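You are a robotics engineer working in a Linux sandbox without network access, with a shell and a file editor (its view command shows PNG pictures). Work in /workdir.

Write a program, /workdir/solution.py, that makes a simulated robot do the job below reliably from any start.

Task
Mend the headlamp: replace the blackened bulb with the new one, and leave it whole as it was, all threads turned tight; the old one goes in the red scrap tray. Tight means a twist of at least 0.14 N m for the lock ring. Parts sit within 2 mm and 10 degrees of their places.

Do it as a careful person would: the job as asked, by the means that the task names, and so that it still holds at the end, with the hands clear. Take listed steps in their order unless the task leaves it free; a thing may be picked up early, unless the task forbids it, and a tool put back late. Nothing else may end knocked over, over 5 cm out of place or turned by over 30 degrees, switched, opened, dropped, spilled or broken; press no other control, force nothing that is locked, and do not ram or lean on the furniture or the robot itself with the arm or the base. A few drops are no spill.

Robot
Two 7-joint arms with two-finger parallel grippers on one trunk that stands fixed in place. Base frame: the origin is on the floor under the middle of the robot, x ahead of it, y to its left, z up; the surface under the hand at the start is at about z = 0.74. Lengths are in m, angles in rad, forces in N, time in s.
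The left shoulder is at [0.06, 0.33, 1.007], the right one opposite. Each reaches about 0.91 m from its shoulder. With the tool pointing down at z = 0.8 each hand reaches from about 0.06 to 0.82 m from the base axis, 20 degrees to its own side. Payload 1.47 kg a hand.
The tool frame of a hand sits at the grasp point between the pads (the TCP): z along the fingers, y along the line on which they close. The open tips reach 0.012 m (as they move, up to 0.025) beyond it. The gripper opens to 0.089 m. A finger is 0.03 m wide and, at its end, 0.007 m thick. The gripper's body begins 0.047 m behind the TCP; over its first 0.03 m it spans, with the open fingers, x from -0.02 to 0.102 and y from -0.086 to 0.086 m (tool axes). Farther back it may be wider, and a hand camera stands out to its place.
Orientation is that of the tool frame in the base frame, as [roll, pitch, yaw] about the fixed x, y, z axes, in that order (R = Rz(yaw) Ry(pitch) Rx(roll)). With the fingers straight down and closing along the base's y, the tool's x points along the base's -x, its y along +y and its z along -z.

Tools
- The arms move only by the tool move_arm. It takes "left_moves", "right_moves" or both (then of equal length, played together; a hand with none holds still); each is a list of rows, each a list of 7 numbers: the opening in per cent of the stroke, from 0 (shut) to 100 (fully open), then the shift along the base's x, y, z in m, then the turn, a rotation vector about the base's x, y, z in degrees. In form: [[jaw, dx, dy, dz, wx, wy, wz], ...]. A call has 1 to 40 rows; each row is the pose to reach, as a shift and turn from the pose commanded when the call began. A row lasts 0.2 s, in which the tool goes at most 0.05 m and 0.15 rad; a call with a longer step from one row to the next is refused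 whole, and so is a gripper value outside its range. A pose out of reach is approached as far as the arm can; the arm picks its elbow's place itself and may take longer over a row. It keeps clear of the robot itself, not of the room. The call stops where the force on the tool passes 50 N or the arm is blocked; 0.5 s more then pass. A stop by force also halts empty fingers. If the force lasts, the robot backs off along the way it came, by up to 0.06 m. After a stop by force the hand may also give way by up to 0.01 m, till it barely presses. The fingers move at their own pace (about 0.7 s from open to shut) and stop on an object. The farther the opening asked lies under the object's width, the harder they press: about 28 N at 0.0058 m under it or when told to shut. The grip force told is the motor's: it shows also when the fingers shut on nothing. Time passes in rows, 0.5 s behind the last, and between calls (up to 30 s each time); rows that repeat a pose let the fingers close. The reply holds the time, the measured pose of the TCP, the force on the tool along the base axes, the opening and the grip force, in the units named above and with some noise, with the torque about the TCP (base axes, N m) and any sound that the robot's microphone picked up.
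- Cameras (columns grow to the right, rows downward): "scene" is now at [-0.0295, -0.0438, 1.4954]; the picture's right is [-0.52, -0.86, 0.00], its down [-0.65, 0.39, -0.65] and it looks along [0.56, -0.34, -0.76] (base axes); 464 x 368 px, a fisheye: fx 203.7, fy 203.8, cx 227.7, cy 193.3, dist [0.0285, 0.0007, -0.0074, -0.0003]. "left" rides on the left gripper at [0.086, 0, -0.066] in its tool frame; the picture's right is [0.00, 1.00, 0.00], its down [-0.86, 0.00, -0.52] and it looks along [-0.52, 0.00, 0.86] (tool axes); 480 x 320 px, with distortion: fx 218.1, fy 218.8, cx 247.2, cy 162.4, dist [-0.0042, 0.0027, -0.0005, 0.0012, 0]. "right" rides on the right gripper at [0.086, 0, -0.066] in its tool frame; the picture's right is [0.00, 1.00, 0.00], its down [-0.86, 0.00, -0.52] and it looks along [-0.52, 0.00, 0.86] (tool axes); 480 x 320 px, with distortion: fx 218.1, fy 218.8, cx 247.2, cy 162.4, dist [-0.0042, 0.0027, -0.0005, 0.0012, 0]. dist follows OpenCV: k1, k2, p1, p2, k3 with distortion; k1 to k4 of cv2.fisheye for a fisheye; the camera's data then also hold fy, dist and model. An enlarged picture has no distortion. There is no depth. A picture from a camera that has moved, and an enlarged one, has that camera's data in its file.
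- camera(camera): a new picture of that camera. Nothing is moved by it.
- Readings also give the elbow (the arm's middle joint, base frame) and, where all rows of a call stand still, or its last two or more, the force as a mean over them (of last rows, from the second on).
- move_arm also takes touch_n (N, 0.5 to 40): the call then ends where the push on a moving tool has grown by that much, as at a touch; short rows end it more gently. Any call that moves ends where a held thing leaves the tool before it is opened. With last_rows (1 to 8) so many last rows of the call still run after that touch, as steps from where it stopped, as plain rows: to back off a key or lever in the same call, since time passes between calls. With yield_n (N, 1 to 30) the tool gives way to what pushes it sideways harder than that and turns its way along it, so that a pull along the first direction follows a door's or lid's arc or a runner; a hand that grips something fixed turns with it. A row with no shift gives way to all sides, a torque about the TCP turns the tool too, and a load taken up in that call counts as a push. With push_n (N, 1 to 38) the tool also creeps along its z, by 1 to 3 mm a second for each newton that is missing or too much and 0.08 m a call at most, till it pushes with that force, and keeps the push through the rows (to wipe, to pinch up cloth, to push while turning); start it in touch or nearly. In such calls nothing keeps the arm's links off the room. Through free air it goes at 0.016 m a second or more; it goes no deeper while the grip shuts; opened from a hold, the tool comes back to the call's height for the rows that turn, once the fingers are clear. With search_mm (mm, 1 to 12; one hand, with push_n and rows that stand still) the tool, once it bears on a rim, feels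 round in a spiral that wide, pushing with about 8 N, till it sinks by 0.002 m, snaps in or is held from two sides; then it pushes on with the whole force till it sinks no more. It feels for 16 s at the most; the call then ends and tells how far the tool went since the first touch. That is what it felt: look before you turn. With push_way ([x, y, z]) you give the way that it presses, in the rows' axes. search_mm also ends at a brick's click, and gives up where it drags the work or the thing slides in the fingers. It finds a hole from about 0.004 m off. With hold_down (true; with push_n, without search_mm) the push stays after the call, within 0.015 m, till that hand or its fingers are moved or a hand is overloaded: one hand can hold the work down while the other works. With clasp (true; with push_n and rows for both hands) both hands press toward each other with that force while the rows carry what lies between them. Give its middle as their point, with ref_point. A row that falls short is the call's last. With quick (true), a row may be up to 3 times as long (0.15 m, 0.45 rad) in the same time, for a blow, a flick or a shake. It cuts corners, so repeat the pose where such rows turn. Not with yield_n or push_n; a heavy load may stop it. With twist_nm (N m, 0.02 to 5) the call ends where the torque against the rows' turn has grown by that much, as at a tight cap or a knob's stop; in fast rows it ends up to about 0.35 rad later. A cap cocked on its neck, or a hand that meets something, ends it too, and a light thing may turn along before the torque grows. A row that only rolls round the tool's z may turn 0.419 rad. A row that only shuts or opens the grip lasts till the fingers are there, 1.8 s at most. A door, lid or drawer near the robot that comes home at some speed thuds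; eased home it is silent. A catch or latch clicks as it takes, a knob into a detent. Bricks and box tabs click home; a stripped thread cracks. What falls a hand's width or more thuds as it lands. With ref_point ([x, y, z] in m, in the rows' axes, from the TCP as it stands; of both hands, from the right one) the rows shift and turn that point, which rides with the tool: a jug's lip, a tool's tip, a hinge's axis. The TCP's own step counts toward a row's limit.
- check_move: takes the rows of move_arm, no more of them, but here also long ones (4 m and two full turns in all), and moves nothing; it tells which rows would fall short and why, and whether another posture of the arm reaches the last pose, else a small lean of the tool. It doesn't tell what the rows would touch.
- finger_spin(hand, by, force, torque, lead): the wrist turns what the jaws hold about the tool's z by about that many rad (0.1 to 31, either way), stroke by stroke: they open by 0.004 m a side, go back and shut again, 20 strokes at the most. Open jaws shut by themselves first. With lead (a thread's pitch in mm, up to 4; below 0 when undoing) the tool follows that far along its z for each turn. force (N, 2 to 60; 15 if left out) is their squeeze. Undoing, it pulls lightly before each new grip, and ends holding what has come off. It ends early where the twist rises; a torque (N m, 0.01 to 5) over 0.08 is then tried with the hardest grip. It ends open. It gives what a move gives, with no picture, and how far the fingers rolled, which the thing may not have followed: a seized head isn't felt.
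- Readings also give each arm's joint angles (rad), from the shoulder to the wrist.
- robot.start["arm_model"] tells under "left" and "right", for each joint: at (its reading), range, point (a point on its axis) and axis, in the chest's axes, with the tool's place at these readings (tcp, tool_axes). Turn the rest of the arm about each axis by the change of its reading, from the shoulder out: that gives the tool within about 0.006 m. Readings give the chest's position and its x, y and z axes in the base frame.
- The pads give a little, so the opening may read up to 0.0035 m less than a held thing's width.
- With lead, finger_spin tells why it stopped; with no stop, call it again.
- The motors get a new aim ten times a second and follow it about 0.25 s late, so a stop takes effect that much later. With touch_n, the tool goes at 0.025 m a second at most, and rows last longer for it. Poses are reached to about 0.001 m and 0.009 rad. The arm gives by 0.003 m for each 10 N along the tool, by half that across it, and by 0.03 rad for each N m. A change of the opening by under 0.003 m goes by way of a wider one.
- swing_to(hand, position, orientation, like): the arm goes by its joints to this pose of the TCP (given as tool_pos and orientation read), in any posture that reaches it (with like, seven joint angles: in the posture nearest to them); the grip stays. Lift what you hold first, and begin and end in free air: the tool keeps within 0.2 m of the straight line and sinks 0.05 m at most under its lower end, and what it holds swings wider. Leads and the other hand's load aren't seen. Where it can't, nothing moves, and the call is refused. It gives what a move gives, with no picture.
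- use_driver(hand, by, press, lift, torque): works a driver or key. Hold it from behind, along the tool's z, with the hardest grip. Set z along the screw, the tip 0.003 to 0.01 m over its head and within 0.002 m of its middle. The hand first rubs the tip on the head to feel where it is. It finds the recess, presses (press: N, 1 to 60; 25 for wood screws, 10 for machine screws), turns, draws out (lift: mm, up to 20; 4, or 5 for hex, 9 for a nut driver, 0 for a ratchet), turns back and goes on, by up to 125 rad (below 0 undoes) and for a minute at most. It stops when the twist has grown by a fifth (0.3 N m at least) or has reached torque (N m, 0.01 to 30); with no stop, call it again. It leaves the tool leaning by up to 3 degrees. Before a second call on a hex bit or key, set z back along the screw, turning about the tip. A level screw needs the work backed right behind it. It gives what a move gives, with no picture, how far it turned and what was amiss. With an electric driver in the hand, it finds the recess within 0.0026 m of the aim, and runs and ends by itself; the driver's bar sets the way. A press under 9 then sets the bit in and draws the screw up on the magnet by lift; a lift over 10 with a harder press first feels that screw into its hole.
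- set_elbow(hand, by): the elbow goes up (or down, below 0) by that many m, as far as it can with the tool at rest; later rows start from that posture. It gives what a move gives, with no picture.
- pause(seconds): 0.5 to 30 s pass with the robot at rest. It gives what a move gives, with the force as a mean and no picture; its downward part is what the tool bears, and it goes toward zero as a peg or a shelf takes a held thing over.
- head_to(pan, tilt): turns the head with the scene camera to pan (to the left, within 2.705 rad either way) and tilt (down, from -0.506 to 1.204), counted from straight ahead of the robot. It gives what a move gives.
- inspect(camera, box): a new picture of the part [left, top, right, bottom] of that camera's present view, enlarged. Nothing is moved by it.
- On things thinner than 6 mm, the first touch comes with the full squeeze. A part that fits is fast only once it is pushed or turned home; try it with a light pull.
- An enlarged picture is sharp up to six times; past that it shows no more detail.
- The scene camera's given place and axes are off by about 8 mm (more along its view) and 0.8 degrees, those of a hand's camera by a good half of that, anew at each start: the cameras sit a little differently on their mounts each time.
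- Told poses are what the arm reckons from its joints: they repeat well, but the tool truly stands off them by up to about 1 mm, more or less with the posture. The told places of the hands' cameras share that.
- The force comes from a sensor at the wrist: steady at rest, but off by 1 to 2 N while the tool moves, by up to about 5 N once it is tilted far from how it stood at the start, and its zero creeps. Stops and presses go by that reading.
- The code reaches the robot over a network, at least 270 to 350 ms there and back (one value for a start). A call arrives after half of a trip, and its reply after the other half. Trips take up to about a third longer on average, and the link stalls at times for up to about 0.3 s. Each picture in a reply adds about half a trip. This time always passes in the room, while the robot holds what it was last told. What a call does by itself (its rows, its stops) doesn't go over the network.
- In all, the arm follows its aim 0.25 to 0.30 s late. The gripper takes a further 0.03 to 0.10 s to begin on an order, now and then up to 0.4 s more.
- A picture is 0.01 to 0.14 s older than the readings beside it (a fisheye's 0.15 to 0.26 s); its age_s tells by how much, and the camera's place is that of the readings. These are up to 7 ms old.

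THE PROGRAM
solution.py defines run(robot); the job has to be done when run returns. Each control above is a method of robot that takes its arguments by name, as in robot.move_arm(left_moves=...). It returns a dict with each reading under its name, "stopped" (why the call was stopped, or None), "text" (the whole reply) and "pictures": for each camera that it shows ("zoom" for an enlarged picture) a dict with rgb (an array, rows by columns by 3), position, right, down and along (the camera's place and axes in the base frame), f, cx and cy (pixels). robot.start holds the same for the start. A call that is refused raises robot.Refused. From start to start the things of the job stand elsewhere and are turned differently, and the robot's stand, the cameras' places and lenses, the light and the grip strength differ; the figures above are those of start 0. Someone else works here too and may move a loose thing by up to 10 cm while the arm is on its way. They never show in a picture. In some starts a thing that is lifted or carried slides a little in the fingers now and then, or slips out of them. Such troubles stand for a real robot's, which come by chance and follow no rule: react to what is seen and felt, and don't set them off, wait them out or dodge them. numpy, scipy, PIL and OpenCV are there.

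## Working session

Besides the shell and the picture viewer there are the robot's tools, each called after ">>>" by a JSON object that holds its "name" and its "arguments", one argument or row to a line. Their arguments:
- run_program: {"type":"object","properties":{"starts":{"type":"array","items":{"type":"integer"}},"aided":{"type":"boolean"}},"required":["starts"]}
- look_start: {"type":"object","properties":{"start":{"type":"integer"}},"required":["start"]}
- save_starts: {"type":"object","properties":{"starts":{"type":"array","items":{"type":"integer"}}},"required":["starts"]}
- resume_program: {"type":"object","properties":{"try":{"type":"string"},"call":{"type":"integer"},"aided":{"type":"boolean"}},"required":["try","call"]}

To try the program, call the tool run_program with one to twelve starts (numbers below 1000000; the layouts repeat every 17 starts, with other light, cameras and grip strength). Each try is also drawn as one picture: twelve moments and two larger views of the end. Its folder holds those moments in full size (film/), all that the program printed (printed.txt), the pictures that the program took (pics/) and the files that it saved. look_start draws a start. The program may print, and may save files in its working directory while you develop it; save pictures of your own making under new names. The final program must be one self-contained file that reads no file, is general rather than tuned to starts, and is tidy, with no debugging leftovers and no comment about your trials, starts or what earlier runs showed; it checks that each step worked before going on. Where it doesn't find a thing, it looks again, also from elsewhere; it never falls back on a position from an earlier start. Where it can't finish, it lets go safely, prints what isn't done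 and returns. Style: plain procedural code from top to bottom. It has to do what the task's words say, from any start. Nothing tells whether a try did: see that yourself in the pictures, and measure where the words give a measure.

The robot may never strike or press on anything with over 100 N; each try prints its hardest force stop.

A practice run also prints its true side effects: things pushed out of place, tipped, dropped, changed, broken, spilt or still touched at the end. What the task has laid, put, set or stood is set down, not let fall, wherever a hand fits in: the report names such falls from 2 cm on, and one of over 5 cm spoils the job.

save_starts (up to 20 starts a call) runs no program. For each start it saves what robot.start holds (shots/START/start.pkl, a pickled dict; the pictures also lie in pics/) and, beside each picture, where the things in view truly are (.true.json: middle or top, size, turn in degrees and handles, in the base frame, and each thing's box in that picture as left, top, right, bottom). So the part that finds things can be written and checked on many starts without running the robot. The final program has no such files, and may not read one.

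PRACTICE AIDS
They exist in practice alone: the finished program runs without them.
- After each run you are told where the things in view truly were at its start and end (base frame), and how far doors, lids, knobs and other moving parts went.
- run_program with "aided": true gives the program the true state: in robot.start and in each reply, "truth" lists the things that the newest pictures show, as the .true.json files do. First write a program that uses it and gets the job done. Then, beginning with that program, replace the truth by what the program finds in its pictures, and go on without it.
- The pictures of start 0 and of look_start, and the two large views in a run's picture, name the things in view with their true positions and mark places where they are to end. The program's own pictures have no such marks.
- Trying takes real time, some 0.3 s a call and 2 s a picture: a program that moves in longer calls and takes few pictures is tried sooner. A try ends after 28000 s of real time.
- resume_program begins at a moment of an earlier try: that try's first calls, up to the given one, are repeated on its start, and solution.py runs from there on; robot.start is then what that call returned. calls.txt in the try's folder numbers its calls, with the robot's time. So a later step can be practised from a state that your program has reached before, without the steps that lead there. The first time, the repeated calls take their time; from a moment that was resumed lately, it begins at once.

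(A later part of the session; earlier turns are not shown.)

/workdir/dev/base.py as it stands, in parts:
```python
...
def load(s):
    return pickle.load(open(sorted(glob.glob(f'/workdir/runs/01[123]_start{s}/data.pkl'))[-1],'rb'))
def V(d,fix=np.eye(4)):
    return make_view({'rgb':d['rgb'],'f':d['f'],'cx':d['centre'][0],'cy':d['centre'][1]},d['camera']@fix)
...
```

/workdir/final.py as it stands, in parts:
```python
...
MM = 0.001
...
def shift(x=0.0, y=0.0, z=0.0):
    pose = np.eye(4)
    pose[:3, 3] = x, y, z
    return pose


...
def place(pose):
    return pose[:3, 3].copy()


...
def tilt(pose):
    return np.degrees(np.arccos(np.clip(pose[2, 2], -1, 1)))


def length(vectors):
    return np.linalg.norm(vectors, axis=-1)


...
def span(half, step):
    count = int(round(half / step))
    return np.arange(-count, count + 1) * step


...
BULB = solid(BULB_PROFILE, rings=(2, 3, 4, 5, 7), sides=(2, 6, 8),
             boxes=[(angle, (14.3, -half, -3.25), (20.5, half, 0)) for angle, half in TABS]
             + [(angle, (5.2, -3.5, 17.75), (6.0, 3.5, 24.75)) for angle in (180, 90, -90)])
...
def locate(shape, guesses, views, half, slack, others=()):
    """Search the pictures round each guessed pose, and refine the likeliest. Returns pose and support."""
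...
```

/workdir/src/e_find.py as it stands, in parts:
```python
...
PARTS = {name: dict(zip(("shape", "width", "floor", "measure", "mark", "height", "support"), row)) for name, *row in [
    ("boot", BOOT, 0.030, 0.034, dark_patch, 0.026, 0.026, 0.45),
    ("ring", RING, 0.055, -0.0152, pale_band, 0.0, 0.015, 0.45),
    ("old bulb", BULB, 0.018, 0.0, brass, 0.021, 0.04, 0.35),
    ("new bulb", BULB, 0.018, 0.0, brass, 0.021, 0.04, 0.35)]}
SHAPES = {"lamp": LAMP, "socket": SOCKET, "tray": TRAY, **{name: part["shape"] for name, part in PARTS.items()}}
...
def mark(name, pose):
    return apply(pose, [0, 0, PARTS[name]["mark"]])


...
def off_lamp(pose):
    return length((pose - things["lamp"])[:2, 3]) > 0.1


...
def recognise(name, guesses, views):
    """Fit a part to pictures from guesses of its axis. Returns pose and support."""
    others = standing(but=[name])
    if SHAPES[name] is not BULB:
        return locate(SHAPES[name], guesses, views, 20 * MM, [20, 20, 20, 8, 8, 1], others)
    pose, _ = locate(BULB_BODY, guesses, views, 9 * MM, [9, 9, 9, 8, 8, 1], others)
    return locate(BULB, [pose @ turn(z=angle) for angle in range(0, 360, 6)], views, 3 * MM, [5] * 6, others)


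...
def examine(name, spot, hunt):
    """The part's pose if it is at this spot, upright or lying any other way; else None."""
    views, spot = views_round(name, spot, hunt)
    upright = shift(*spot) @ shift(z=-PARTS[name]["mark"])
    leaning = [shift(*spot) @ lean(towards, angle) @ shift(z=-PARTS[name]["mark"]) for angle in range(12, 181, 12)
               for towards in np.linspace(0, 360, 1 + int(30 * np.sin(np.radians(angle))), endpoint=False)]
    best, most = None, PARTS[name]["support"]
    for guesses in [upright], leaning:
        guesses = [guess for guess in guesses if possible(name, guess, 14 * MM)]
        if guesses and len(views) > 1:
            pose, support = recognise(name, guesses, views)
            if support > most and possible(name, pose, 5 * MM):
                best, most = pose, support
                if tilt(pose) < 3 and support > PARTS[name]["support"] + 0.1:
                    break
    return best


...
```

```bash
cd /workdir && dev/build.sh final && diff /tmp/final_028.py solution.py; cat dev/build.sh; cat dev/tail.py; cat dev/show.sh; cat dev/t_boot.py
```

```text
1330 final.py
535,539c535,545
< def darkness(view, points):
<     """How much darker than everything round it a patch of the boot's size at each point is."""
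<     scale = pixels_per_mm(view)
<     tone = cv2.GaussianBlur(log_colours(view).mean(2), (0, 0), 12 * scale)
<     return seen_in(view, cv2.erode(tone, disc(60 * scale, 1)) - tone, points)
---
> def tones_round(view, points, radii, facing):
>     """For each radius in mm, the tones on a circle round each point, darkest first."""
>     tone = cv2.GaussianBlur(log_colours(view).mean(2), (0, 0), 2 * pixels_per_mm(view))
>     circles = [circle(radius * MM, 0, 8)[:, :3] @ facing[:3, :3].T for radius in radii]
>     return [np.sort([seen_in(view, tone, points + offset) for offset in offsets], 0) for offsets in circles]
> 
> 
> def dark_patch(view, points):
>     """How much darker than its surroundings a patch of the boot's size round each point is."""
>     middle, rim, outside = tones_round(view, points, (8, 24, 46), view["camera"])
>     return outside[:4].mean(0) - np.maximum(middle[-1], rim[4:].mean(0))
544,546c550
<     tone = log_colours(view).mean(2)
<     hole, band, outside = (np.sort([seen_in(view, tone, points + offset) for offset in circle(radius, 0, 8)[:, :3]], 0)
<                            for radius in (4 * MM, 19 * MM, 42 * MM))
---
>     hole, band, outside = tones_round(view, points, (4, 19, 42), np.eye(4))
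570c574
<     ("boot", BOOT, 0.030, 0.034, darkness, 0.026, 0.026, 0.45),
---
>     ("boot", BOOT, 0.030, 0.034, dark_patch, 0.026, 0.026, 0.45),
588a593,596
> def off_lamp(pose):
>     return length((pose - things["lamp"])[:2, 3]) > 0.1
> 
> 
733a742,753
> def wide_view(hand, point):
>     """A picture of a point's surroundings, with the hand's own fingers painted out."""
>     view = hand_view(hand, point, 0.14)
>     view["rgb"] = view["rgb"].copy()
>     points = gripper(round(float(reading(hand, "width")) / MM))["points"]
>     for way in (1, -1):
>         finger = points[(points[:, 2] > -48 * MM) & (abs(points[:, 0]) < 0.02) & (way * points[:, 1] > 0)]
>         hull = cv2.convexHull(project(view, apply(tool(hand), finger)).astype(np.int32))
>         cv2.fillConvexPoly(view["rgb"], hull, np.median(view["rgb"], axis=(0, 1)).tolist())
>     return view
> 
> 
747c767
<                 scores = np.nan_to_num(PARTS[name]["measure"](hand_view(hand, spot, 0.14), points))
---
>                 scores = np.nan_to_num(PARTS[name]["measure"](wide_view(hand, spot), points))
791c811
<     if expected is not None:
---
>     if expected is not None and not off_lamp(expected):
792a813
>     if expected is not None:
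963c984
< def pick_up(hand, name, hold, force=15):
---
> def pick_up(hand, name, hold):
965c986
<     if not lift(hand, force):
---
>     if not lift(hand, 20):
993c1014
<         move(hand, tool_for(goal, -0.005), step=0.001, touch_n=force)
---
>         move(hand, tool_for(goal, -0.01), step=0.001, touch_n=force)
1133,1136d1153
< def off_lamp(pose):
<     return length((pose - things["lamp"])[:2, 3]) > 0.1
< 
< 
1150c1167
<     pick_up(hand, "boot", hold, 30)
---
>     pick_up(hand, "boot", hold)
1224c1241
<     pick_up(hand, "boot", hold, 30)
---
>     pick_up(hand, "boot", hold)
#!/bin/bash
cd /workdir; cat src/*.py > final.py
if [ "$1" = final ]; then cp final.py solution.py; else cat final.py dev/tail.py $1 > solution.py; fi
python3 -c "import ast;ast.parse(open('/workdir/solution.py').read())" && python3 -c "import sys;sys.path.insert(0,'/workdir');import solution" && wc -l final.py


# ================= dev logging
import time as _time, pickle as _pickle, traceback as _tb
_log=None; _n=[0]
np.set_printoptions(precision=1,suppress=True,linewidth=200)
def L(*a):
    global _log
    if _log is None: _log=open('log.txt','w')
    print('%6.1f c%d'%(state['reply']['time'],_n[0]),*a,file=_log); _log.flush()
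def P(p):
    r,y=lean_and_yaw(p); return '%s tilt %.1f@%.0f yaw %.1f'%(place(p)*1000,tilt(p),bearing(p[:3,2]),y)
class _R:
    def __init__(s,r): s.r=r; s.start=r.start; s.Refused=r.Refused
    def __getattr__(s,k):
        def f(**a):
            _n[0]+=1; x=getattr(s.r,k)(**a)
            if k in('move_arm','pause','finger_spin','set_elbow'):
                h='left' if 'left_moves' in a else 'right' if 'right_moves' in a else a.get('hand',state['hand']); state['reply']=x; T=tool(h)
                t=x['text']; heard=t[t.index('heard'):].split('\n')[0][:60] if 'heard' in t else ''
                L('   ',h[0],len(a.get(h+'_moves',[])),{q:v for q,v in a.items() if 'moves' not in q} or '',P(T@FINGERS_DOWN),'q3 %.0f q7 %.0f roll %.0f st %.0f w %.1f'%(*np.degrees(reading(h,'joint angles')[[2,6]]),roll(h,T),stretch(h,T)*1000,reading(h,'width')*1000),'F',reading(h,'contact_force'),'Mz %.3f'%reading(h,'wrist_torque')[2],x['stopped'] or '',heard,'SHORT' if 'as far as the arm' in t and k!='set_elbow' else '')
            return x
        return f
_locate=locate
def locate(shape,guesses,views,half,slack,others=()):
    t=_time.time(); pose,sup=_locate(shape,guesses,views,half,slack,others)
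    nm={id(v):k for k,v in SHAPES.items()}.get(id(shape),'body').split()[-1]
    L('LOCATE',nm,len(guesses),len(views),P(pose),'sup %.2f'%sup,('moved %s %s'%((place(pose)-place(guesses[0]))*1000,rotation_vector(pose@inverse(guesses[0])))) if len(views)==1 else '','%.1fs'%(_time.time()-t))
    ims=[]
    for v in views:
        im=v['rgb'].copy()
        for u in project(v,apply(pose,outline(shape,pose,v,others)[:,:3])): cv2.circle(im,tuple(np.clip(np.round(u*16),-9999,99999).astype(int).tolist()),8,(0,255,0),-1,cv2.LINE_AA,4)
        ims.append(im)
    if nm!='body':
        cv2.imwrite('fit_%03d_%s.jpg'%(_n[0],nm),np.hstack([cv2.resize(i,(480,320)) for i in ims])[...,::-1])
    ids={id(v):k for k,v in SHAPES.items()}
    _pickle.dump(dict(shape=nm,guesses=guesses,views=[{k:v[k] for k in('camera','f','centre','rgb')} for v in views],half=half,slack=slack,pose=pose,sup=sup,others=[(ids.get(id(s),s if s['field'] is None else None),p) for s,p in others]),open('fit_%03d_%s.pkl'%(_n[0],nm),'wb'))
    return pose,sup
def _wrap(k):
    f=globals()[k]
    def g(*a,**kw):
        t=_time.time(); L('>',k,*[x for x in a if isinstance(x,(str,int,float))])
        if k in('plan','lower','find','work_on','recover','tighten'): _pickle.dump(dict(things=things,state={q:v for q,v in state.items() if q not in('reply','lens')}),open('snap_%03d.pkl'%_n[0],'wb'))
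        try: x=f(*a,**kw)
        except (Setback,GiveUp) as e:
            L('!!',k,e); raise
        if k=='plan': L('  plan',x[0],'tool',P(things[a[0]]@x[1][0]@FINGERS_DOWN),'slant %.0f w %.0f'%(tilt(x[1][0]@FINGERS_DOWN),x[1][1]*1000),'goal',P(x[2]),'%.1fs'%(_time.time()-t))
        if k=='look_at_tray': L('  tray',P(things['tray']))
        if k in('bear','snug'): L('  ->',x)
        if k=='lower': L('  over %.1f'%(x*1000))
        if k=='finger_offset': L('  cal',place(x[0])*1000,round(x[1],2))
        if k=='measure_in_hand': L('  in hand',P(FINGERS_DOWN@state['in hand']))
        return x
    globals()[k]=g
for _k in 'plan grasp lift lower release find examine recover finger_offset measure_in_hand wind_back work_on tighten unscrew feel_in bear snug look_at_tray'.split():
    if _k in globals(): _wrap(_k)
_run=run
def run(r):
    try: _run(_R(r))
    except Exception:
        L(_tb.format_exc()); raise
    finally:
        for k,p in things.items(): L('END',k,P(p))
        _pickle.dump(dict(things=things,state={k:v for k,v in state.items() if k not in('reply',)}),open('end.pkl','wb'))
#!/bin/bash
# show.sh [-b] [run] : log of the last run; -b = brief (no move lines)
cd /workdir; B=; if [ "$1" = -b ]; then B=1; shift; fi
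R=${1:-$(ls -dt runs/*/ | head -1)}; echo $R
if [ $B ]; then grep -v '^ *[0-9.]* c[0-9]*     ' $R/log.txt | cut -c1-190; else cut -c1-200 $R/log.txt; fi
import sys; sys.path.insert(0,'/workdir/dev')
import base
from base import *
import json
from PIL import Image
MOUNT=shift(0.086,0,-0.066); MOUNT[:3,:3]=Rotation.from_matrix(np.array([[0,1,0],[-.86,0,-.52],[-.52,0,.86]]).T).as_matrix()
def pic(f):
    p=json.load(open(f)); p['rgb']=np.array(Image.open(f[:-4]+'png').convert('RGB')); return make_view(p,told_camera(p))
def paint(v):
    T=v['camera']@inverse(MOUNT); base.hand_view=lambda *a:v; base.tool=lambda h:T
    px=project(v,apply(T,[[0,0.027,0.005],[0,-0.027,0.005]])); dark=sample(log_colours(v).mean(2),px).max()<np.median(log_colours(v))-0.6
    base.reading=lambda h,n:0.046 if dark else 0.0888
    return wide_view('left',None)
ims=[]
for R in sys.argv[1:]:
    R='/workdir/runs/'+R; E=pickle.load(open(R+'/end.pkl','rb'))['things']; lamp=E['lamp']; things['lamp']=lamp
    fs=sorted(glob.glob(R+'/pics/*zoom.json')); out=[]; heads=[]
    for f in fs:
        n=int(f.split('/')[-1][:3]); v=pic(f)
        true=mark('boot',home('boot') if n<35 else E['boot'])
        if v['rgb'].shape[1]==464:
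            if v['f']>600 and (n<35 or n>70): heads.append(v)
            if len(heads)==6:
                pts=grid(np.arange(0.26,0.9,0.003),np.arange(-0.5,0.6,0.003),[TABLE+(0.12 if n<35 else 0.026)])
                sc=np.nan_to_num(np.fmax.reduce([dark_patch(h,pts) for h in heads])); far=length(pts-true)>0.06
                out.append('H %.2f/%.2f e%.0f'%(sc[~far].max(),sc[far].max(),length(pts[sc.argmax()]-true)*1000)); heads=[]
            continue
        if v['f']>330 or 35<=n<=70: continue
        u=project(v,true)
        if not(60<u[0]<420 and 60<u[1]<240) or length(true-place(v['camera']))>0.33: continue
        v=paint(v); pts=grid(true[0]+span(0.13,0.004),true[1]+span(0.13,0.004),TABLE+np.arange(0.005,0.145,0.004))
        sc=np.nan_to_num(dark_patch(v,pts)); ray=true-place(v['camera']); ray/=length(ray); off=length(np.cross(pts-true,ray))
        out.append('%.2f/%.2f e%.0f'%(sc[off<0.03].max(),sc[off>0.045].max(),off[sc.argmax()]*1000)); ims.append(dots(v,pts[sc.argmax()][None]))
    print(R[-11:],' | '.join(out))
montage(ims[:24],6,0.5)
```

```bash
cd /workdir && cat dev/base.py dev/regress.py; ls runs | tail -22; ls runs/028*0/ | head -60
```

```text
import glob,pickle,sys,time,os
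PARTS=[p for p in sorted(glob.glob('/workdir/src/*.py'))]
exec(compile(''.join(open(p).read() for p in PARTS),'all','exec'))
np.set_printoptions(precision=3,suppress=True,linewidth=200)
def load(s):
    return pickle.load(open(sorted(glob.glob(f'/workdir/runs/01[123]_start{s}/data.pkl'))[-1],'rb'))
def V(d,fix=np.eye(4)):
    return make_view({'rgb':d['rgb'],'f':d['f'],'cx':d['centre'][0],'cy':d['centre'][1]},d['camera']@fix)
def montage(ims,cols,scale=1,out='/tmp/m.png'):
    ims=[cv2.resize(i,None,fx=scale,fy=scale,interpolation=cv2.INTER_AREA if scale<1 else cv2.INTER_CUBIC) for i in ims]
    H=max(i.shape[0] for i in ims);W=max(i.shape[1] for i in ims);R=(len(ims)+cols-1)//cols
    M=np.zeros((R*H,cols*W,3),np.uint8)
    for k,i in enumerate(ims):
        if i.ndim==2: i=np.dstack([i]*3)
        M[k//cols*H:k//cols*H+i.shape[0],k%cols*W:k%cols*W+i.shape[1]]=i
    cv2.imwrite(out,M[...,::-1])
def dots(v,P,im=None,scale=1,col=(0,255,0)):
    im=cv2.resize(v['rgb'],None,fx=scale,fy=scale,interpolation=cv2.INTER_CUBIC) if im is None else im
    for u in project(v,P): cv2.circle(im,tuple(np.round(((u+0.5)*scale-0.5)*16).astype(int).tolist()),12,col,-1,cv2.LINE_AA,4)
    return im
def calib(D):
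    M=D['mount']['left']
    vs=[V(dict(d,camera=M)) for d in D['fingers']]
    off,sc=finger_offset(vs)
    return inverse(M)@inverse(off)@M, vs, off
import sys; sys.path.insert(0,'/workdir/dev')
from base import *
for R in sys.argv[1:]:
  for f in sorted(glob.glob(f'/workdir/runs/{R}/fit_*.pkl')):
    D=pickle.load(open(f,'rb')); sh={'body':BULB_BODY,'bulb':BULB}.get(D['shape']) or SHAPES[D['shape']]
    if D['sup']<0.3: continue
    oth=[(SHAPES[s] if isinstance(s,str) else s,p) for s,p in D['others'] if s is not None]
    t=time.time(); p,s=locate(sh,D['guesses'],[V(v) for v in D['views']],D['half'],D['slack'],oth)
    d=length(place(p)-place(D['pose']))*1000; a=length(rotation_vector(p@inverse(D['pose'])))
    print(R,f[-16:-4],len(D['guesses']),len(D['views']),'%.2f->%.2f d %.2f a %.1f %.1fs'%(D['sup'],s,d,a,time.time()-t),'<<<' if d>0.3 or abs(s-D['sup'])>0.03 else '')
027_start13
027_start2
027_start3
027_start5
028_start0
028_start10
028_start4
028_start6
028_start7
028_start8
029_start35
029_start36
029_start37
029_start39
029_start45
029_start46
029_start47
029_start48
029_start49
029_start50
029_start51
029_start60
runs/028_start0/:
calls.txt
end.pkl
film
film.png
fit_025_boot.jpg
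fit_025_boot.pkl
fit_045_body.pkl
fit_045_bulb.jpg
fit_045_bulb.pkl
fit_050_boot.jpg
fit_050_boot.pkl
fit_060_boot.jpg
fit_060_boot.pkl
fit_072_boot.jpg
fit_072_boot.pkl
fit_077_ring.jpg
fit_077_ring.pkl
fit_098_ring.jpg
fit_098_ring.pkl
fit_116_ring.jpg
fit_116_ring.pkl
fit_125_body.pkl
fit_125_bulb.jpg
fit_125_bulb.pkl
fit_133_bulb.jpg
fit_133_bulb.pkl
fit_143_bulb.jpg
fit_143_bulb.pkl
fit_156_body.pkl
fit_156_bulb.jpg
fit_156_bulb.pkl
fit_164_bulb.jpg
fit_164_bulb.pkl
fit_172_bulb.jpg
fit_172_bulb.pkl
fit_184_body.pkl
fit_184_bulb.jpg
fit_184_bulb.pkl
fit_187_bulb.jpg
fit_187_bulb.pkl
fit_201_body.pkl
fit_201_bulb.jpg
fit_201_bulb.pkl
fit_209_body.pkl
fit_209_bulb.jpg
fit_209_bulb.pkl
fit_214_bulb.jpg
fit_214_bulb.pkl
fit_225_bulb.jpg
fit_225_bulb.pkl
fit_226_socket.jpg
fit_226_socket.pkl
fit_231_bulb.jpg
fit_231_bulb.pkl
fit_243_body.pkl
fit_243_bulb.jpg
fit_243_bulb.pkl
fit_246_bulb.jpg
fit_246_bulb.pkl
```

```bash
cd /workdir && cat > dev/t_range.py <<'EOF'
import sys; sys.path.insert(0,'/workdir/dev')
from base import *
rng=np.random.default_rng(0)
res={}
for f in sorted(glob.glob('/workdir/runs/028_*/fit_*boot.pkl')+glob.glob('/workdir/runs/028_*/fit_*ring.pkl')):
    D=pickle.load(open(f,'rb'))
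    if len(D['views'])<2 or D['sup']<0.5: continue
    sh=SHAPES[D['shape']]; oth=[(SHAPES[s] if isinstance(s,str) else s,p) for s,p in D['others'] if s is not None]
    vs=[V(v) for v in D['views']]
    for k in range(2):
        d=rng.normal(size=3); d*=0.027/length(d)
        g=shift(*place(D['pose'])+d)
        for half in (20,30):
            t=time.time(); p,s=locate(sh,[g],vs,half*MM,[half]*3+[8,8,1],oth)
            res.setdefault((D['shape'],half),[]).append((length(place(p)-place(D['pose']))<0.001,time.time()-t))
for k,v in res.items(): print(k,len(v),np.mean(v,0))
EOF
python3 dev/t_range.py
```

```text
('boot', 20) 36 [0.528 0.305]
('boot', 30) 36 [0.778 0.288]
('ring', 20) 26 [0.615 0.35 ]
('ring', 30) 26 [1.    0.328]
```

```bash
cd /workdir && cat > dev/t_range.py <<'EOF'
import sys; sys.path.insert(0,'/workdir/dev')
from base import *
rng=np.random.default_rng(0)
res={}
for f in sorted(glob.glob('/workdir/runs/028_*/fit_*boot.pkl')):
    D=pickle.load(open(f,'rb'))
    if len(D['views'])<2 or D['sup']<0.5: continue
    sh=SHAPES[D['shape']]; oth=[(SHAPES[s] if isinstance(s,str) else s,p) for s,p in D['others'] if s is not None]
    vs=[V(v) for v in D['views']]
    for k in range(2):
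        d=rng.normal(size=3); d*=0.027/length(d)
        g=shift(*place(D['pose'])+d)
        for half in (30,):
            t=time.time(); p,s=locate(sh,[g],vs,half*MM,[half]*3+[8,8,1],oth)
            if length(place(p)-place(D['pose']))>0.001: print(f[-28:],d*1000,(place(p)-place(D['pose']))*1000,'%.2f %.2f tilt %.1f'%(s,D['sup'],tilt(p)))
EOF
python3 dev/t_range.py
```

```text
028_start10/fit_300_boot.pkl [21.417  8.5   14.073] [  1.192  -1.599 -16.953] 0.33 0.69 tilt 2.3
/028_start4/fit_026_boot.pkl [-17.155  -3.401  20.57 ] [-0.239  0.86  -5.683] 0.30 0.69 tilt 2.4
/028_start4/fit_026_boot.pkl [ 16.316 -13.756  16.54 ] [-2.667 -1.124 -8.376] 0.32 0.69 tilt 2.6
/028_start4/fit_075_boot.pkl [-3.441 15.982 21.488] [  0.056  -0.232 -11.552] 0.26 0.68 tilt 1.7
/028_start7/fit_028_boot.pkl [12.491 -7.688 22.669] [-2.062 -1.403 -7.325] 0.37 0.69 tilt 2.3
/028_start7/fit_070_boot.pkl [-12.983  -7.741 -22.372] [  0.421   1.848 -20.908] 0.29 0.66 tilt 1.8
/028_start7/fit_301_boot.pkl [15.48  -9.023 20.198] [-4.724 -1.088 -8.096] 0.30 0.68 tilt 2.1
/028_start8/fit_329_boot.pkl [ -3.182 -20.808  16.909] [  0.876  -1.42  -11.461] 0.27 0.67 tilt 1.6
```

```bash
cd /workdir && python3 - <<'EOF'
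import re
p='src/e_find.py'; s=open(p).read()
s=s.replace("guesses, views, 20 * MM, [20, 20, 20, 8, 8, 1], others)","guesses, views, 28 * MM, [28, 28, 28, 8, 8, 1], others)")
s=s.replace("""    upright = shift(*spot) @ shift(z=-PARTS[name]["mark"])
""","""    upright = [shift(*spot) @ shift(z=rise - PARTS[name]["mark"]) for rise in span(16 * MM, 8 * MM)]
""")
s=s.replace("for guesses in [upright], leaning:","for guesses in upright, leaning:")
s=s.replace("""    if expected is not None and not off_lamp(expected):
        yield mark(name, expected), False
    if expected is not None:
        yield mark(name, expected), True
""","""    if expected is not None:
        if SHAPES[name] is not BULB or not off_lamp(expected):
            yield mark(name, expected), False
        yield mark(name, expected), True
""")
open(p,'w').write(s)
p='dev/t_range.py'; s=open(p).read()
s=s.replace("locate(sh,[g],vs,half*MM","locate(sh,[shift(z=r)@g for r in span(.016,.008)],vs,half*MM").replace("(30,)","(28,)").replace("*boot.pkl')","*boot.pkl')+glob.glob('/workdir/runs/028_*/fit_*ring.pkl')")
open(p,'w').write(s)
EOF
time python3 dev/t_range.py; ls dev
```

```text
base.py
build.sh
bulbs.pkl
cal009.pkl
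cal009all.pkl
calib_fing.py
calib_fing2.py
calib_fing3.py
calib_tex.py
dims1.py
e1.py
eng.py
fing.pkl
lib.py
mont.py
regress.py
resume.py
show.sh
survey.py
t_boot.py
t_range.py
tail.py
real	1m34.123s
user	1m33.699s
sys	0m0.125s
```

```bash
cd /workdir && dev/build.sh
```

```text
1330 final.py
```

>>> {"name": "run_program", "arguments": {
  "starts": [45,46]
}}

```text
start 45: the program ran to its end; ended at 780 s after 314 calls; force stops 0; side effects: none; picture: runs/030_start45/film.png
truly, at the start (base frame, m): new bulb middle [0.548, 0.168, 0.775], turned -153.0 degrees; rubber boot middle [0.66, 0.15, 0.859], turned -90.0 degrees; scrap top [0.66, -0.12, 0.744], turned -90.0 degrees; yellow marked input gear middle [0.34, 0.29, 0.748], turned -102.0 degrees; red scrap tray middle [0.66, -0.12, 0.755], turned -90.0 degrees
truly, at the end (base frame, m): new bulb middle [0.657, 0.15, 0.842], turned -90.0 degrees; rubber boot middle [0.66, 0.15, 0.859], turned -86.0 degrees; blackened bulb middle [0.663, -0.123, 0.755], turned -153.0 degrees; scrap top [0.66, -0.12, 0.744], turned -90.0 degrees; yellow marked input gear middle [0.34, 0.29, 0.748], turned -102.0 degrees; bulb block middle [0.7, 0.4, 0.765], turned -90.0 degrees
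The lamp is mended; the lock ring was turned to 0.22 N m.

start 46: the program ran to its end; ended at 827 s after 334 calls; force stops 0; side effects: none; picture: runs/030_start46/film.png
truly, at the start (base frame, m): new bulb middle [0.695, 0.17, 0.775], turned 13.0 degrees; rubber boot middle [0.66, 0.05, 0.859], turned -90.0 degrees; scrap top [0.66, -0.22, 0.744], turned -90.0 degrees; yellow marked input gear middle [0.34, 0.19, 0.748], turned -102.0 degrees; bulb block middle [0.7, 0.3, 0.765], turned -90.0 degrees; red scrap tray middle [0.66, -0.22, 0.755], turned -90.0 degrees
truly, at the end (base frame, m): new bulb middle [0.657, 0.05, 0.842], turned -89.0 degrees; rubber boot middle [0.66, 0.05, 0.859], turned -90.0 degrees; blackened bulb middle [0.659, -0.223, 0.755], turned -150.0 degrees; scrap top [0.66, -0.22, 0.744], turned -90.0 degrees; yellow marked input gear middle [0.34, 0.19, 0.748], turned -102.0 degrees; bulb block middle [0.7, 0.3, 0.765], turned -90.0 degrees
Setback: the ring is no longer where it was
The lamp is mended; the lock ring was turned to 0.21 N m.
```

```bash
cd /workdir; dev/show.sh -b runs/030_start46 | grep -v '> ' | cut -c1-150
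```

```text
runs/030_start46
  22.9 c18   cal [-4.2 -1.6  4.4] 0.49
  39.3 c27 LOCATE boot 5 3 [659.7  50.7 832.6] tilt 0.2@-13 yaw -0.0 sup 0.67  0.7s
  72.2 c47 LOCATE body 5 3 [694.5 172.7 786.6] tilt 0.4@40 yaw -0.0 sup 0.60  1.6s
  72.2 c47 LOCATE bulb 60 3 [694.4 172.6 786.4] tilt 0.2@18 yaw -76.9 sup 0.60  7.2s
  72.2 c47   plan left tool [659.7  50.7 893.3] tilt 0.0@-50 yaw 130.0 slant 0 w 30 goal [500. -70. 740.] tilt 0.0@0 yaw -30.0 0.6s
  92.1 c52 LOCATE boot 1 1 [660.   50.9 832.6] tilt 0.2@-40 yaw -0.0 sup 0.70 moved [0.3 0.2 0. ] [ 0.2  0.2 -0. ] 0.2s
 111.6 c62 LOCATE boot 4 1 [500.1 -69.5 798.1] tilt 0.2@152 yaw -30.1 sup 0.73 moved [0.1 0.4 0.1] [-0.1 -0.  -0. ] 0.5s
 111.6 c62   in hand [  0.2  -0.1 -61.2] tilt 0.2@14 yaw -129.8
 123.3 c66   over -0.4
 135.8 c72   cal [ 2.5 -1.9 -2.9] 0.44
 150.0 c78 LOCATE boot 4 3 [499.3 -70.6 738.8] tilt 0.1@24 yaw -0.0 sup 0.67  1.3s
 150.0 c78   plan left tool [659.7  50.7 865.1] tilt 0.0@-50 yaw 130.0 slant 0 w 55 goal [460.   70.  755.2] tilt 0.0@0 yaw -10.0 0.5s
 167.3 c84 LOCATE ring 1 1 [659.8  51.  856.5] tilt 0.2@-38 yaw -0.0 sup 0.53 moved [0.1 0.3 0. ] [ 0.1  0.2 -0. ] 0.1s
 235.9 c107 LOCATE ring 4 1 [460.2  70.5 813.1] tilt 0.2@-23 yaw -10.2 sup 0.80 moved [0.4 0.2 0.4] [ 0.1  0.1 -0. ] 0.5s
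 235.9 c107   in hand [ 0.5 -0.  -7.4] tilt 0.2@-172 yaw -62.2
 247.3 c111   over 0.2
 263.0 c119 LOCATE ring 4 3 [460.1  70.4 755. ] tilt 0.2@72 yaw -0.0 sup 0.84  1.1s
 278.8 c126 LOCATE body 5 3 [659.8  51.  853.3] tilt 0.2@15 yaw -0.0 sup 0.61  2.3s
 278.8 c126 LOCATE bulb 60 3 [659.8  51.  853.2] tilt 0.3@-11 yaw -179.8 sup 0.62  9.5s
 300.4 c129   tray [ 661.9 -223.3  744. ] tilt 0.0@0 yaw 90.1
 300.4 c129   plan left tool [661.1  47.9 882.1] tilt 8.2@-68 yaw 110.1 slant 8 w 18 goal [ 661.3 -214.8  768.1] tilt 64.0@100 yaw 170.0 8.3s
 320.2 c133 LOCATE bulb 1 1 [659.9  51.  853.2] tilt 0.3@-39 yaw -179.4 sup 0.66 moved [0.1 0.  0. ] [ 0.1 -0.   0.5] 0.3s
 344.4 c145 LOCATE bulb 4 1 [ 661.3 -214.9  824.9] tilt 64.3@100 yaw 169.6 sup 0.64 moved [ 0.2  0.  -0.7] [-0.7 -0.3 -0.3] 1.2s
 344.4 c145   in hand [  0.2  -0.  -29.3] tilt 8.6@-1 yaw 70.0
 356.8 c149   over -1.6
 386.4 c164 LOCATE body 206 3 [ 658.9 -212.   758.2] tilt 79.2@104 yaw -3.2 sup 0.49  11.6s
 386.4 c164 LOCATE bulb 60 3 [ 658.9 -212.   758.2] tilt 79.3@104 yaw 161.2 sup 0.50  8.8s
 409.6 c166   tray [ 658.5 -216.2  744. ] tilt 0.0@0 yaw 89.6
 409.6 c166   plan left tool [694.5 172.6 813.4] tilt 0.2@18 yaw -136.9 slant 0 w 18 goal [659.8  51.  853.2] tilt 0.0@0 yaw -179.8 4.0s
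 428.6 c171 LOCATE bulb 1 1 [694.4 173.  786.4] tilt 0.2@55 yaw -76.6 sup 0.64 moved [-0.   0.4  0. ] [-0.1 -0.   0.3] 0.3s
 450.0 c181 LOCATE bulb 4 1 [659.   52.9 909.2] tilt 1.3@100 yaw -180.0 sup 0.59 moved [-0.7  1.6 -1.9] [-1.3 -0.2 -0.3] 1.3s
 450.0 c181   in hand [  1.8  -0.1 -29. ] tilt 1.5@-14 yaw 59.7
 450.0 c182 LOCATE socket 1 1 [659.8  51.7 853.4] tilt 0.0@-94 yaw -179.7 sup 0.73 moved [ 0.   0.6 -0.4] [ 0.  -0.   0.1] 0.2s
 462.7 c186   over 2.7
 462.7 c187 LOCATE bulb 4 1 [659.9  52.2 854.7] tilt 0.8@99 yaw -179.6 sup 0.64 moved [-0.3  0.4 -0.8] [-0.9 -0.4 -0. ] 1.3s
 462.7 c187   in hand [  2.3  -0.1 -29.9] tilt 2.5@-12 yaw 59.7
 510.1 c203 LOCATE body 5 3 [659.9  50.6 853.2] tilt 0.2@103 yaw -0.0 sup 0.56  2.1s
 510.1 c203 LOCATE bulb 60 3 [659.8  50.6 853.2] tilt 0.2@2 yaw -178.5 sup 0.58  8.7s
 510.1 c203   plan left tool [460.1  70.5 763.6] tilt 0.2@72 yaw -10.2 slant 0 w 55 goal [659.8  51.  857. ] tilt 0.0@0 yaw 172.0 1.3s
 530.0 c208 LOCATE ring 1 1 [466.4  70.1 755. ] tilt 0.2@107 yaw -10.2 sup 0.04 moved [ 6.3 -0.4  0. ] [-0.  -0.1  0. ] 0.1s
 530.0 c208 !! grasp the ring is no longer where it was
 549.1 c219 LOCATE ring 4 3 [467.3  49.5 794. ] tilt 2.0@78 yaw 0.0 sup 0.06  1.3s
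 549.1 c219 LOCATE ring 215 3 [487.9  62.7 759.3] tilt 83.9@-72 yaw 0.2 sup 0.12  8.5s
 573.9 c229 LOCATE ring 4 3 [510.   40.2 755. ] tilt 0.1@-32 yaw -0.0 sup 0.84  1.4s
 573.9 c229   plan left tool [510.   40.2 763.6] tilt 0.1@-32 yaw -10.2 slant 0 w 55 goal [659.8  51.  857. ] tilt 0.0@0 yaw 172.0 1.2s
 584.3 c234 LOCATE ring 1 1 [509.9  39.9 755. ] tilt 0.0@-69 yaw -10.2 sup 0.76 moved [-0.1 -0.3  0. ] [-0. -0. -0.] 0.1s
 608.4 c244 LOCATE ring 4 1 [659.7  51.6 913.8] tilt 0.5@1 yaw 172.1 sup 0.71 moved [-0.2  0.8 -0.8] [0.2 0.5 0.1] 0.5s
 608.4 c244   in hand [ 0.9  0.  -9.2] tilt 0.7@-171 yaw 0.0
 623.1 c251   over 2.5
 734.9 c295 LOCATE ring 5 3 [660.   50.9 857.7] tilt 0.6@-137 yaw -0.0 sup 0.73  1.7s
 734.9 c295   plan left tool [499.5 -70.6 799.4] tilt 0.1@24 yaw 89.9 slant 0 w 30 goal [659.8  51.  833.1] tilt 0.0@0 yaw 0.0 8.5s
 750.6 c298 LOCATE boot 1 1 [499.8 -70.  738.8] tilt 0.1@-92 yaw -30.1 sup 0.66 moved [0.5 0.6 0.1] [ 0.2 -0.1 -0. ] 0.1s
 770.7 c308 LOCATE boot 4 1 [660.5  51.6 892.4] tilt 0.6@-163 yaw 0.0 sup 0.70 moved [0.9 0.3 1.1] [ 0.3 -0.7  0. ] 0.5s
 770.7 c308   in hand [  0.1  -0.7 -60.6] tilt 0.8@81 yaw -120.0
 782.5 c312   over -0.2
 819.7 c333 LOCATE boot 4 3 [659.8  50.8 832.7] tilt 0.2@9 yaw -0.0 sup 0.68  1.4s
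 826.8 c334 END tray [ 658.5 -216.2  744. ] tilt 0.0@0 yaw 89.6
 826.8 c334 END boot [659.8  50.8 832.7] tilt 0.2@9 yaw 0.1
 826.8 c334 END lamp [659.8  51.  853.8] tilt 0.0@0 yaw -179.8
 826.8 c334 END socket [659.8  51.  853.8] tilt 0.0@0 yaw -179.8
 826.8 c334 END new bulb [659.8  50.6 853.2] tilt 0.2@2 yaw -178.5
 826.8 c334 END ring [660.   50.9 857.7] tilt 0.6@-137 yaw -0.9
 826.8 c334 END old bulb [ 658.9 -212.   758.2] tilt 79.3@104 yaw 161.2
```

View /workdir/runs/030_start46/film.png

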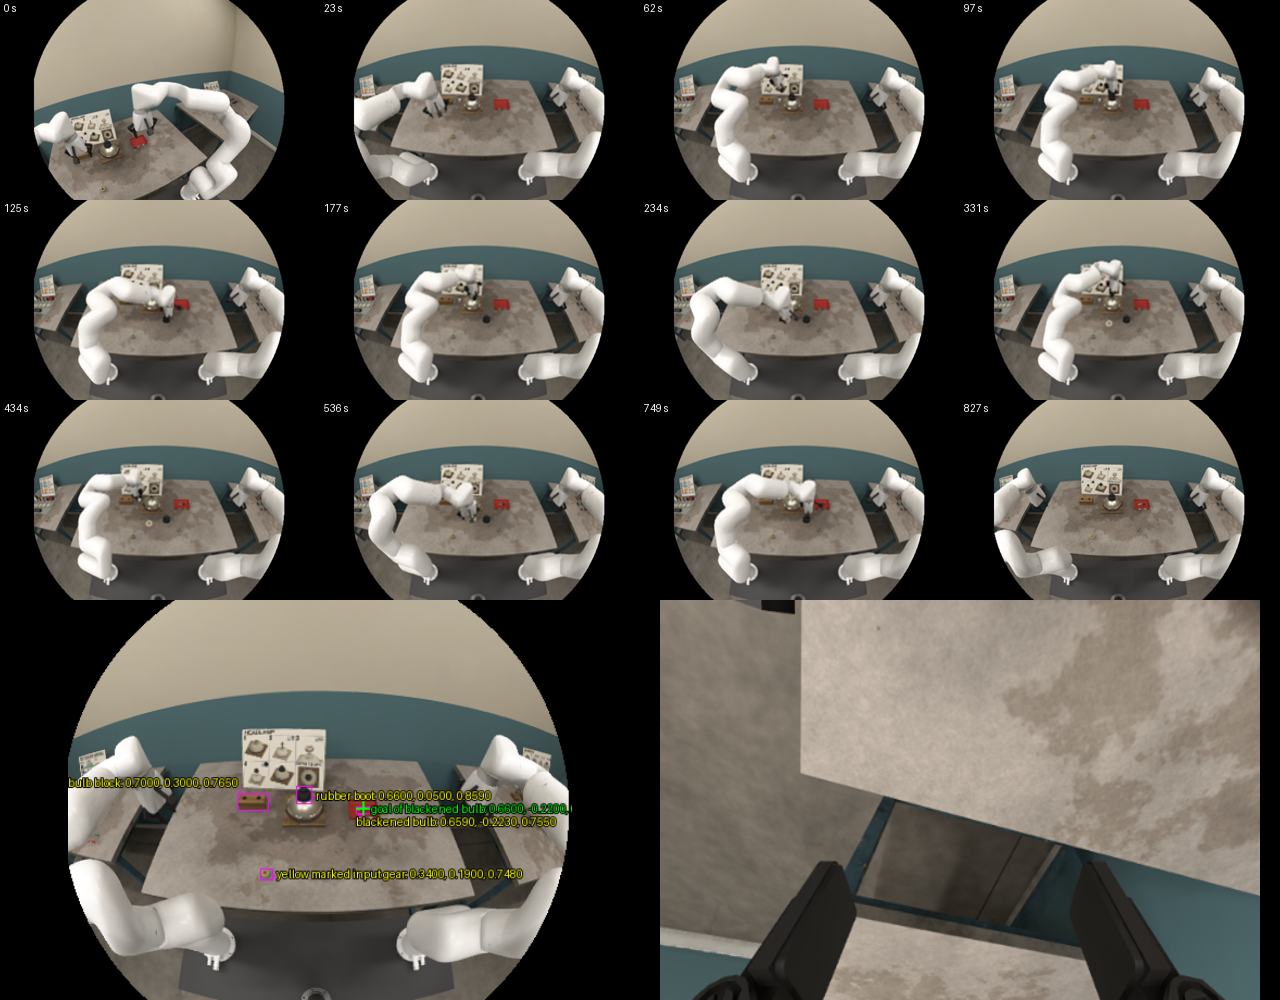

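>>> {"name": "run_program", "arguments": {
  "starts": [49,50,60,35,36,51,37,47,48,39]
}}

```text
start 49: the program ran to its end; ended at 741 s after 321 calls; force stops 0; side effects: none; picture: runs/031_start49/film.png
truly, at the start (base frame, m): new bulb middle [0.619, 0.209, 0.775], turned -39.0 degrees; rubber boot middle [0.66, 0.05, 0.859], turned -90.0 degrees; scrap top [0.66, -0.22, 0.744], turned -90.0 degrees; yellow marked input gear middle [0.34, 0.19, 0.748], turned -102.0 degrees; red scrap tray middle [0.66, -0.22, 0.755], turned -90.0 degrees
truly, at the end (base frame, m): new bulb middle [0.657, 0.05, 0.842], turned -90.0 degrees; rubber boot middle [0.66, 0.05, 0.859], turned -87.0 degrees; blackened bulb middle [0.662, -0.225, 0.755], turned -156.0 degrees; scrap top [0.66, -0.22, 0.744], turned -90.0 degrees; yellow marked input gear middle [0.34, 0.19, 0.748], turned -102.0 degrees; bulb block middle [0.7, 0.3, 0.765], turned -90.0 degrees
The lamp is mended; the lock ring was turned to 0.42 N m.

start 50: the program ran to its end; ended at 782 s after 315 calls; force stops 0; side effects: none; picture: runs/031_start50/film.png
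truly, at the start (base frame, m): new bulb middle [0.649, 0.245, 0.775], turned 14.0 degrees; rubber boot middle [0.66, 0.1, 0.859], turned -90.0 degrees; scrap top [0.66, -0.17, 0.744], turned -90.0 degrees; yellow marked input gear middle [0.34, 0.24, 0.748], turned -102.0 degrees; red scrap tray middle [0.66, -0.17, 0.755], turned -90.0 degrees
truly, at the end (base frame, m): new bulb middle [0.657, 0.1, 0.842], turned -89.0 degrees; rubber boot middle [0.66, 0.1, 0.859], turned -88.0 degrees; blackened bulb middle [0.665, -0.172, 0.755], turned -156.0 degrees; scrap top [0.66, -0.17, 0.744], turned -90.0 degrees; yellow marked input gear middle [0.34, 0.24, 0.748], turned -102.0 degrees; bulb block middle [0.7, 0.35, 0.765], turned -90.0 degrees
The lamp is mended; the lock ring was turned to 0.21 N m.

start 60: the program ran to its end; ended at 1272 s after 516 calls; force stops 0; side effects: none; picture: runs/031_start60/film.png
truly, at the start (base frame, m): new bulb middle [0.78, 0.283, 0.751], turned 76.0 degrees; rubber boot middle [0.66, 0.05, 0.859], turned -90.0 degrees; scrap top [0.66, -0.22, 0.744], turned -90.0 degrees; yellow marked input gear middle [0.34, 0.19, 0.748], turned -102.0 degrees; red scrap tray middle [0.66, -0.22, 0.755], turned -90.0 degrees
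truly, at the end (base frame, m): new bulb middle [0.657, 0.05, 0.842], turned -90.0 degrees; rubber boot middle [0.66, 0.05, 0.859], turned -86.0 degrees; blackened bulb middle [0.655, -0.227, 0.755], turned -150.0 degrees; scrap top [0.66, -0.22, 0.744], turned -90.0 degrees; bulb block middle [0.674, 0.34, 0.765], turned -86.0 degrees; yellow marked input gear middle [0.34, 0.19, 0.748], turned -102.0 degrees
Setback: the ring has slipped out of the fingers
Setback: the ring has stopped without clamping
The lamp is mended; the lock ring was turned to 0.21 N m.

start 35: the program ran to its end; ended at 790 s after 324 calls; force stops 0; side effects: none; picture: runs/031_start35/film.png
truly, at the start (base frame, m): new bulb middle [0.677, 0.079, 0.775], turned 91.0 degrees; rubber boot middle [0.66, -0.05, 0.859], turned -90.0 degrees; scrap top [0.66, -0.32, 0.744], turned -90.0 degrees; yellow marked input gear middle [0.34, 0.09, 0.748], turned -102.0 degrees
truly, at the end (base frame, m): new bulb middle [0.657, -0.05, 0.842], turned -91.0 degrees; rubber boot middle [0.66, -0.05, 0.859], turned -90.0 degrees; blackened bulb middle [0.65, -0.318, 0.755], turned -29.0 degrees; scrap top [0.66, -0.32, 0.744], turned -90.0 degrees; red scrap tray middle [0.66, -0.32, 0.755], turned -90.0 degrees
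The lamp is mended; the lock ring was turned to 0.22 N m.

start 36: the program ran to its end; ended at 1284 s after 510 calls; force stops 0; side effects: none; picture: runs/031_start36/film.png
truly, at the start (base frame, m): new bulb middle [0.669, 0.068, 0.775], turned 134.0 degrees; rubber boot middle [0.66, -0.05, 0.859], turned -90.0 degrees; scrap top [0.66, -0.32, 0.744], turned -90.0 degrees; yellow marked input gear middle [0.34, 0.09, 0.748], turned -102.0 degrees; red scrap tray middle [0.66, -0.32, 0.755], turned -90.0 degrees
truly, at the end (base frame, m): new bulb middle [0.657, -0.05, 0.842], turned -90.0 degrees; rubber boot middle [0.66, -0.05, 0.859], turned -90.0 degrees; blackened bulb middle [0.655, -0.316, 0.755], turned -23.0 degrees; scrap top [0.66, -0.32, 0.744], turned -90.0 degrees; red scrap tray middle [0.66, -0.32, 0.755], turned -90.0 degrees
Setback: the ring has stopped without clamping
Setback: the ring is no longer where it was
Setback: the ring has stopped without clamping
The lamp is mended; the lock ring was turned to 0.21 N m.

start 51: the program ran to its end; ended at 949 s after 372 calls; force stops 0; side effects: none; picture: runs/031_start51/film.png
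truly, at the start (base frame, m): new bulb middle [0.558, -0.003, 0.764], turned 21.0 degrees; rubber boot middle [0.66, -0.05, 0.859], turned -90.0 degrees; scrap top [0.66, -0.32, 0.744], turned -90.0 degrees; yellow marked input gear middle [0.34, 0.09, 0.748], turned -102.0 degrees; red scrap tray middle [0.66, -0.32, 0.755], turned -90.0 degrees; bulb block middle [0.7, 0.2, 0.765], turned -90.0 degrees
truly, at the end (base frame, m): new bulb middle [0.657, -0.05, 0.842], turned -90.0 degrees; rubber boot middle [0.66, -0.05, 0.859], turned -90.0 degrees; blackened bulb middle [0.652, -0.315, 0.756], turned -27.0 degrees; scrap top [0.66, -0.32, 0.744], turned -90.0 degrees; red scrap tray middle [0.66, -0.32, 0.755], turned -90.0 degrees
The lamp is mended; the lock ring was turned to 0.55 N m.

start 37: the program ran to its end; ended at 748 s after 314 calls; force stops 0; side effects: none; picture: runs/031_start37/film.png
truly, at the start (base frame, m): new bulb middle [0.707, 0.18, 0.775], turned 56.0 degrees; rubber boot middle [0.66, 0.05, 0.859], turned -90.0 degrees; scrap top [0.66, -0.22, 0.744], turned -90.0 degrees; yellow marked input gear middle [0.34, 0.19, 0.748], turned -102.0 degrees; red scrap tray middle [0.66, -0.22, 0.755], turned -90.0 degrees; bulb block middle [0.7, 0.3, 0.765], turned -90.0 degrees
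truly, at the end (base frame, m): new bulb middle [0.657, 0.05, 0.842], turned -90.0 degrees; rubber boot middle [0.66, 0.05, 0.859], turned -87.0 degrees; scrap top [0.66, -0.22, 0.744], turned -90.0 degrees; yellow marked input gear middle [0.34, 0.19, 0.748], turned -102.0 degrees; bulb block middle [0.7, 0.3, 0.765], turned -90.0 degrees
The lamp is mended; the lock ring was turned to 0.21 N m.

start 47: the program ran to its end; ended at 889 s after 340 calls; force stops 0; side effects: none; picture: runs/031_start47/film.png
truly, at the start (base frame, m): new bulb middle [0.633, 0.107, 0.775], turned 171.0 degrees; rubber boot middle [0.66, 0.0, 0.859], turned -90.0 degrees; scrap top [0.66, -0.27, 0.744], turned -90.0 degrees; yellow marked input gear middle [0.34, 0.14, 0.748], turned -102.0 degrees; red scrap tray middle [0.66, -0.27, 0.755], turned -90.0 degrees; bulb block middle [0.7, 0.25, 0.765], turned -90.0 degrees
truly, at the end (base frame, m): new bulb middle [0.657, 0.0, 0.842], turned -91.0 degrees; rubber boot middle [0.66, 0.0, 0.859], turned -90.0 degrees; blackened bulb middle [0.662, -0.275, 0.762], turned -30.0 degrees; scrap top [0.66, -0.27, 0.744], turned -90.0 degrees; red scrap tray middle [0.66, -0.27, 0.755], turned -90.0 degrees
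The lamp is mended; the lock ring was turned to 0.52 N m.

start 48: the program ran to its end; ended at 766 s after 308 calls; force stops 0; side effects: none; picture: runs/031_start48/film.png
truly, at the start (base frame, m): new bulb middle [0.509, 0.168, 0.775], turned 125.0 degrees; rubber boot middle [0.66, -0.05, 0.859], turned -90.0 degrees; scrap top [0.66, -0.32, 0.744], turned -90.0 degrees; yellow marked input gear middle [0.34, 0.09, 0.748], turned -102.0 degrees; red scrap tray middle [0.66, -0.32, 0.755], turned -90.0 degrees
truly, at the end (base frame, m): new bulb middle [0.657, -0.05, 0.842], turned -91.0 degrees; rubber boot middle [0.66, -0.05, 0.859], turned -88.0 degrees; blackened bulb middle [0.656, -0.316, 0.755], turned -25.0 degrees; scrap top [0.66, -0.32, 0.744], turned -90.0 degrees; red scrap tray middle [0.66, -0.32, 0.755], turned -90.0 degrees
The lamp is mended; the lock ring was turned to 0.22 N m.

start 39: the program ran to its end; ended at 789 s after 325 calls; force stops 0; side effects: none; picture: runs/031_start39/film.png
truly, at the start (base frame, m): new bulb middle [0.704, 0.083, 0.775], turned 157.0 degrees; rubber boot middle [0.66, -0.05, 0.859], turned -90.0 degrees; scrap top [0.66, -0.32, 0.744], turned -90.0 degrees; yellow marked input gear middle [0.34, 0.09, 0.748], turned -102.0 degrees; red scrap tray middle [0.66, -0.32, 0.755], turned -90.0 degrees
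truly, at the end (base frame, m): new bulb middle [0.657, -0.05, 0.842], turned -91.0 degrees; rubber boot middle [0.66, -0.05, 0.859], turned -87.0 degrees; blackened bulb middle [0.652, -0.313, 0.755], turned -25.0 degrees; scrap top [0.66, -0.32, 0.744], turned -90.0 degrees; red scrap tray middle [0.66, -0.32, 0.755], turned -90.0 degrees
The lamp is mended; the lock ring was turned to 0.21 N m.
```

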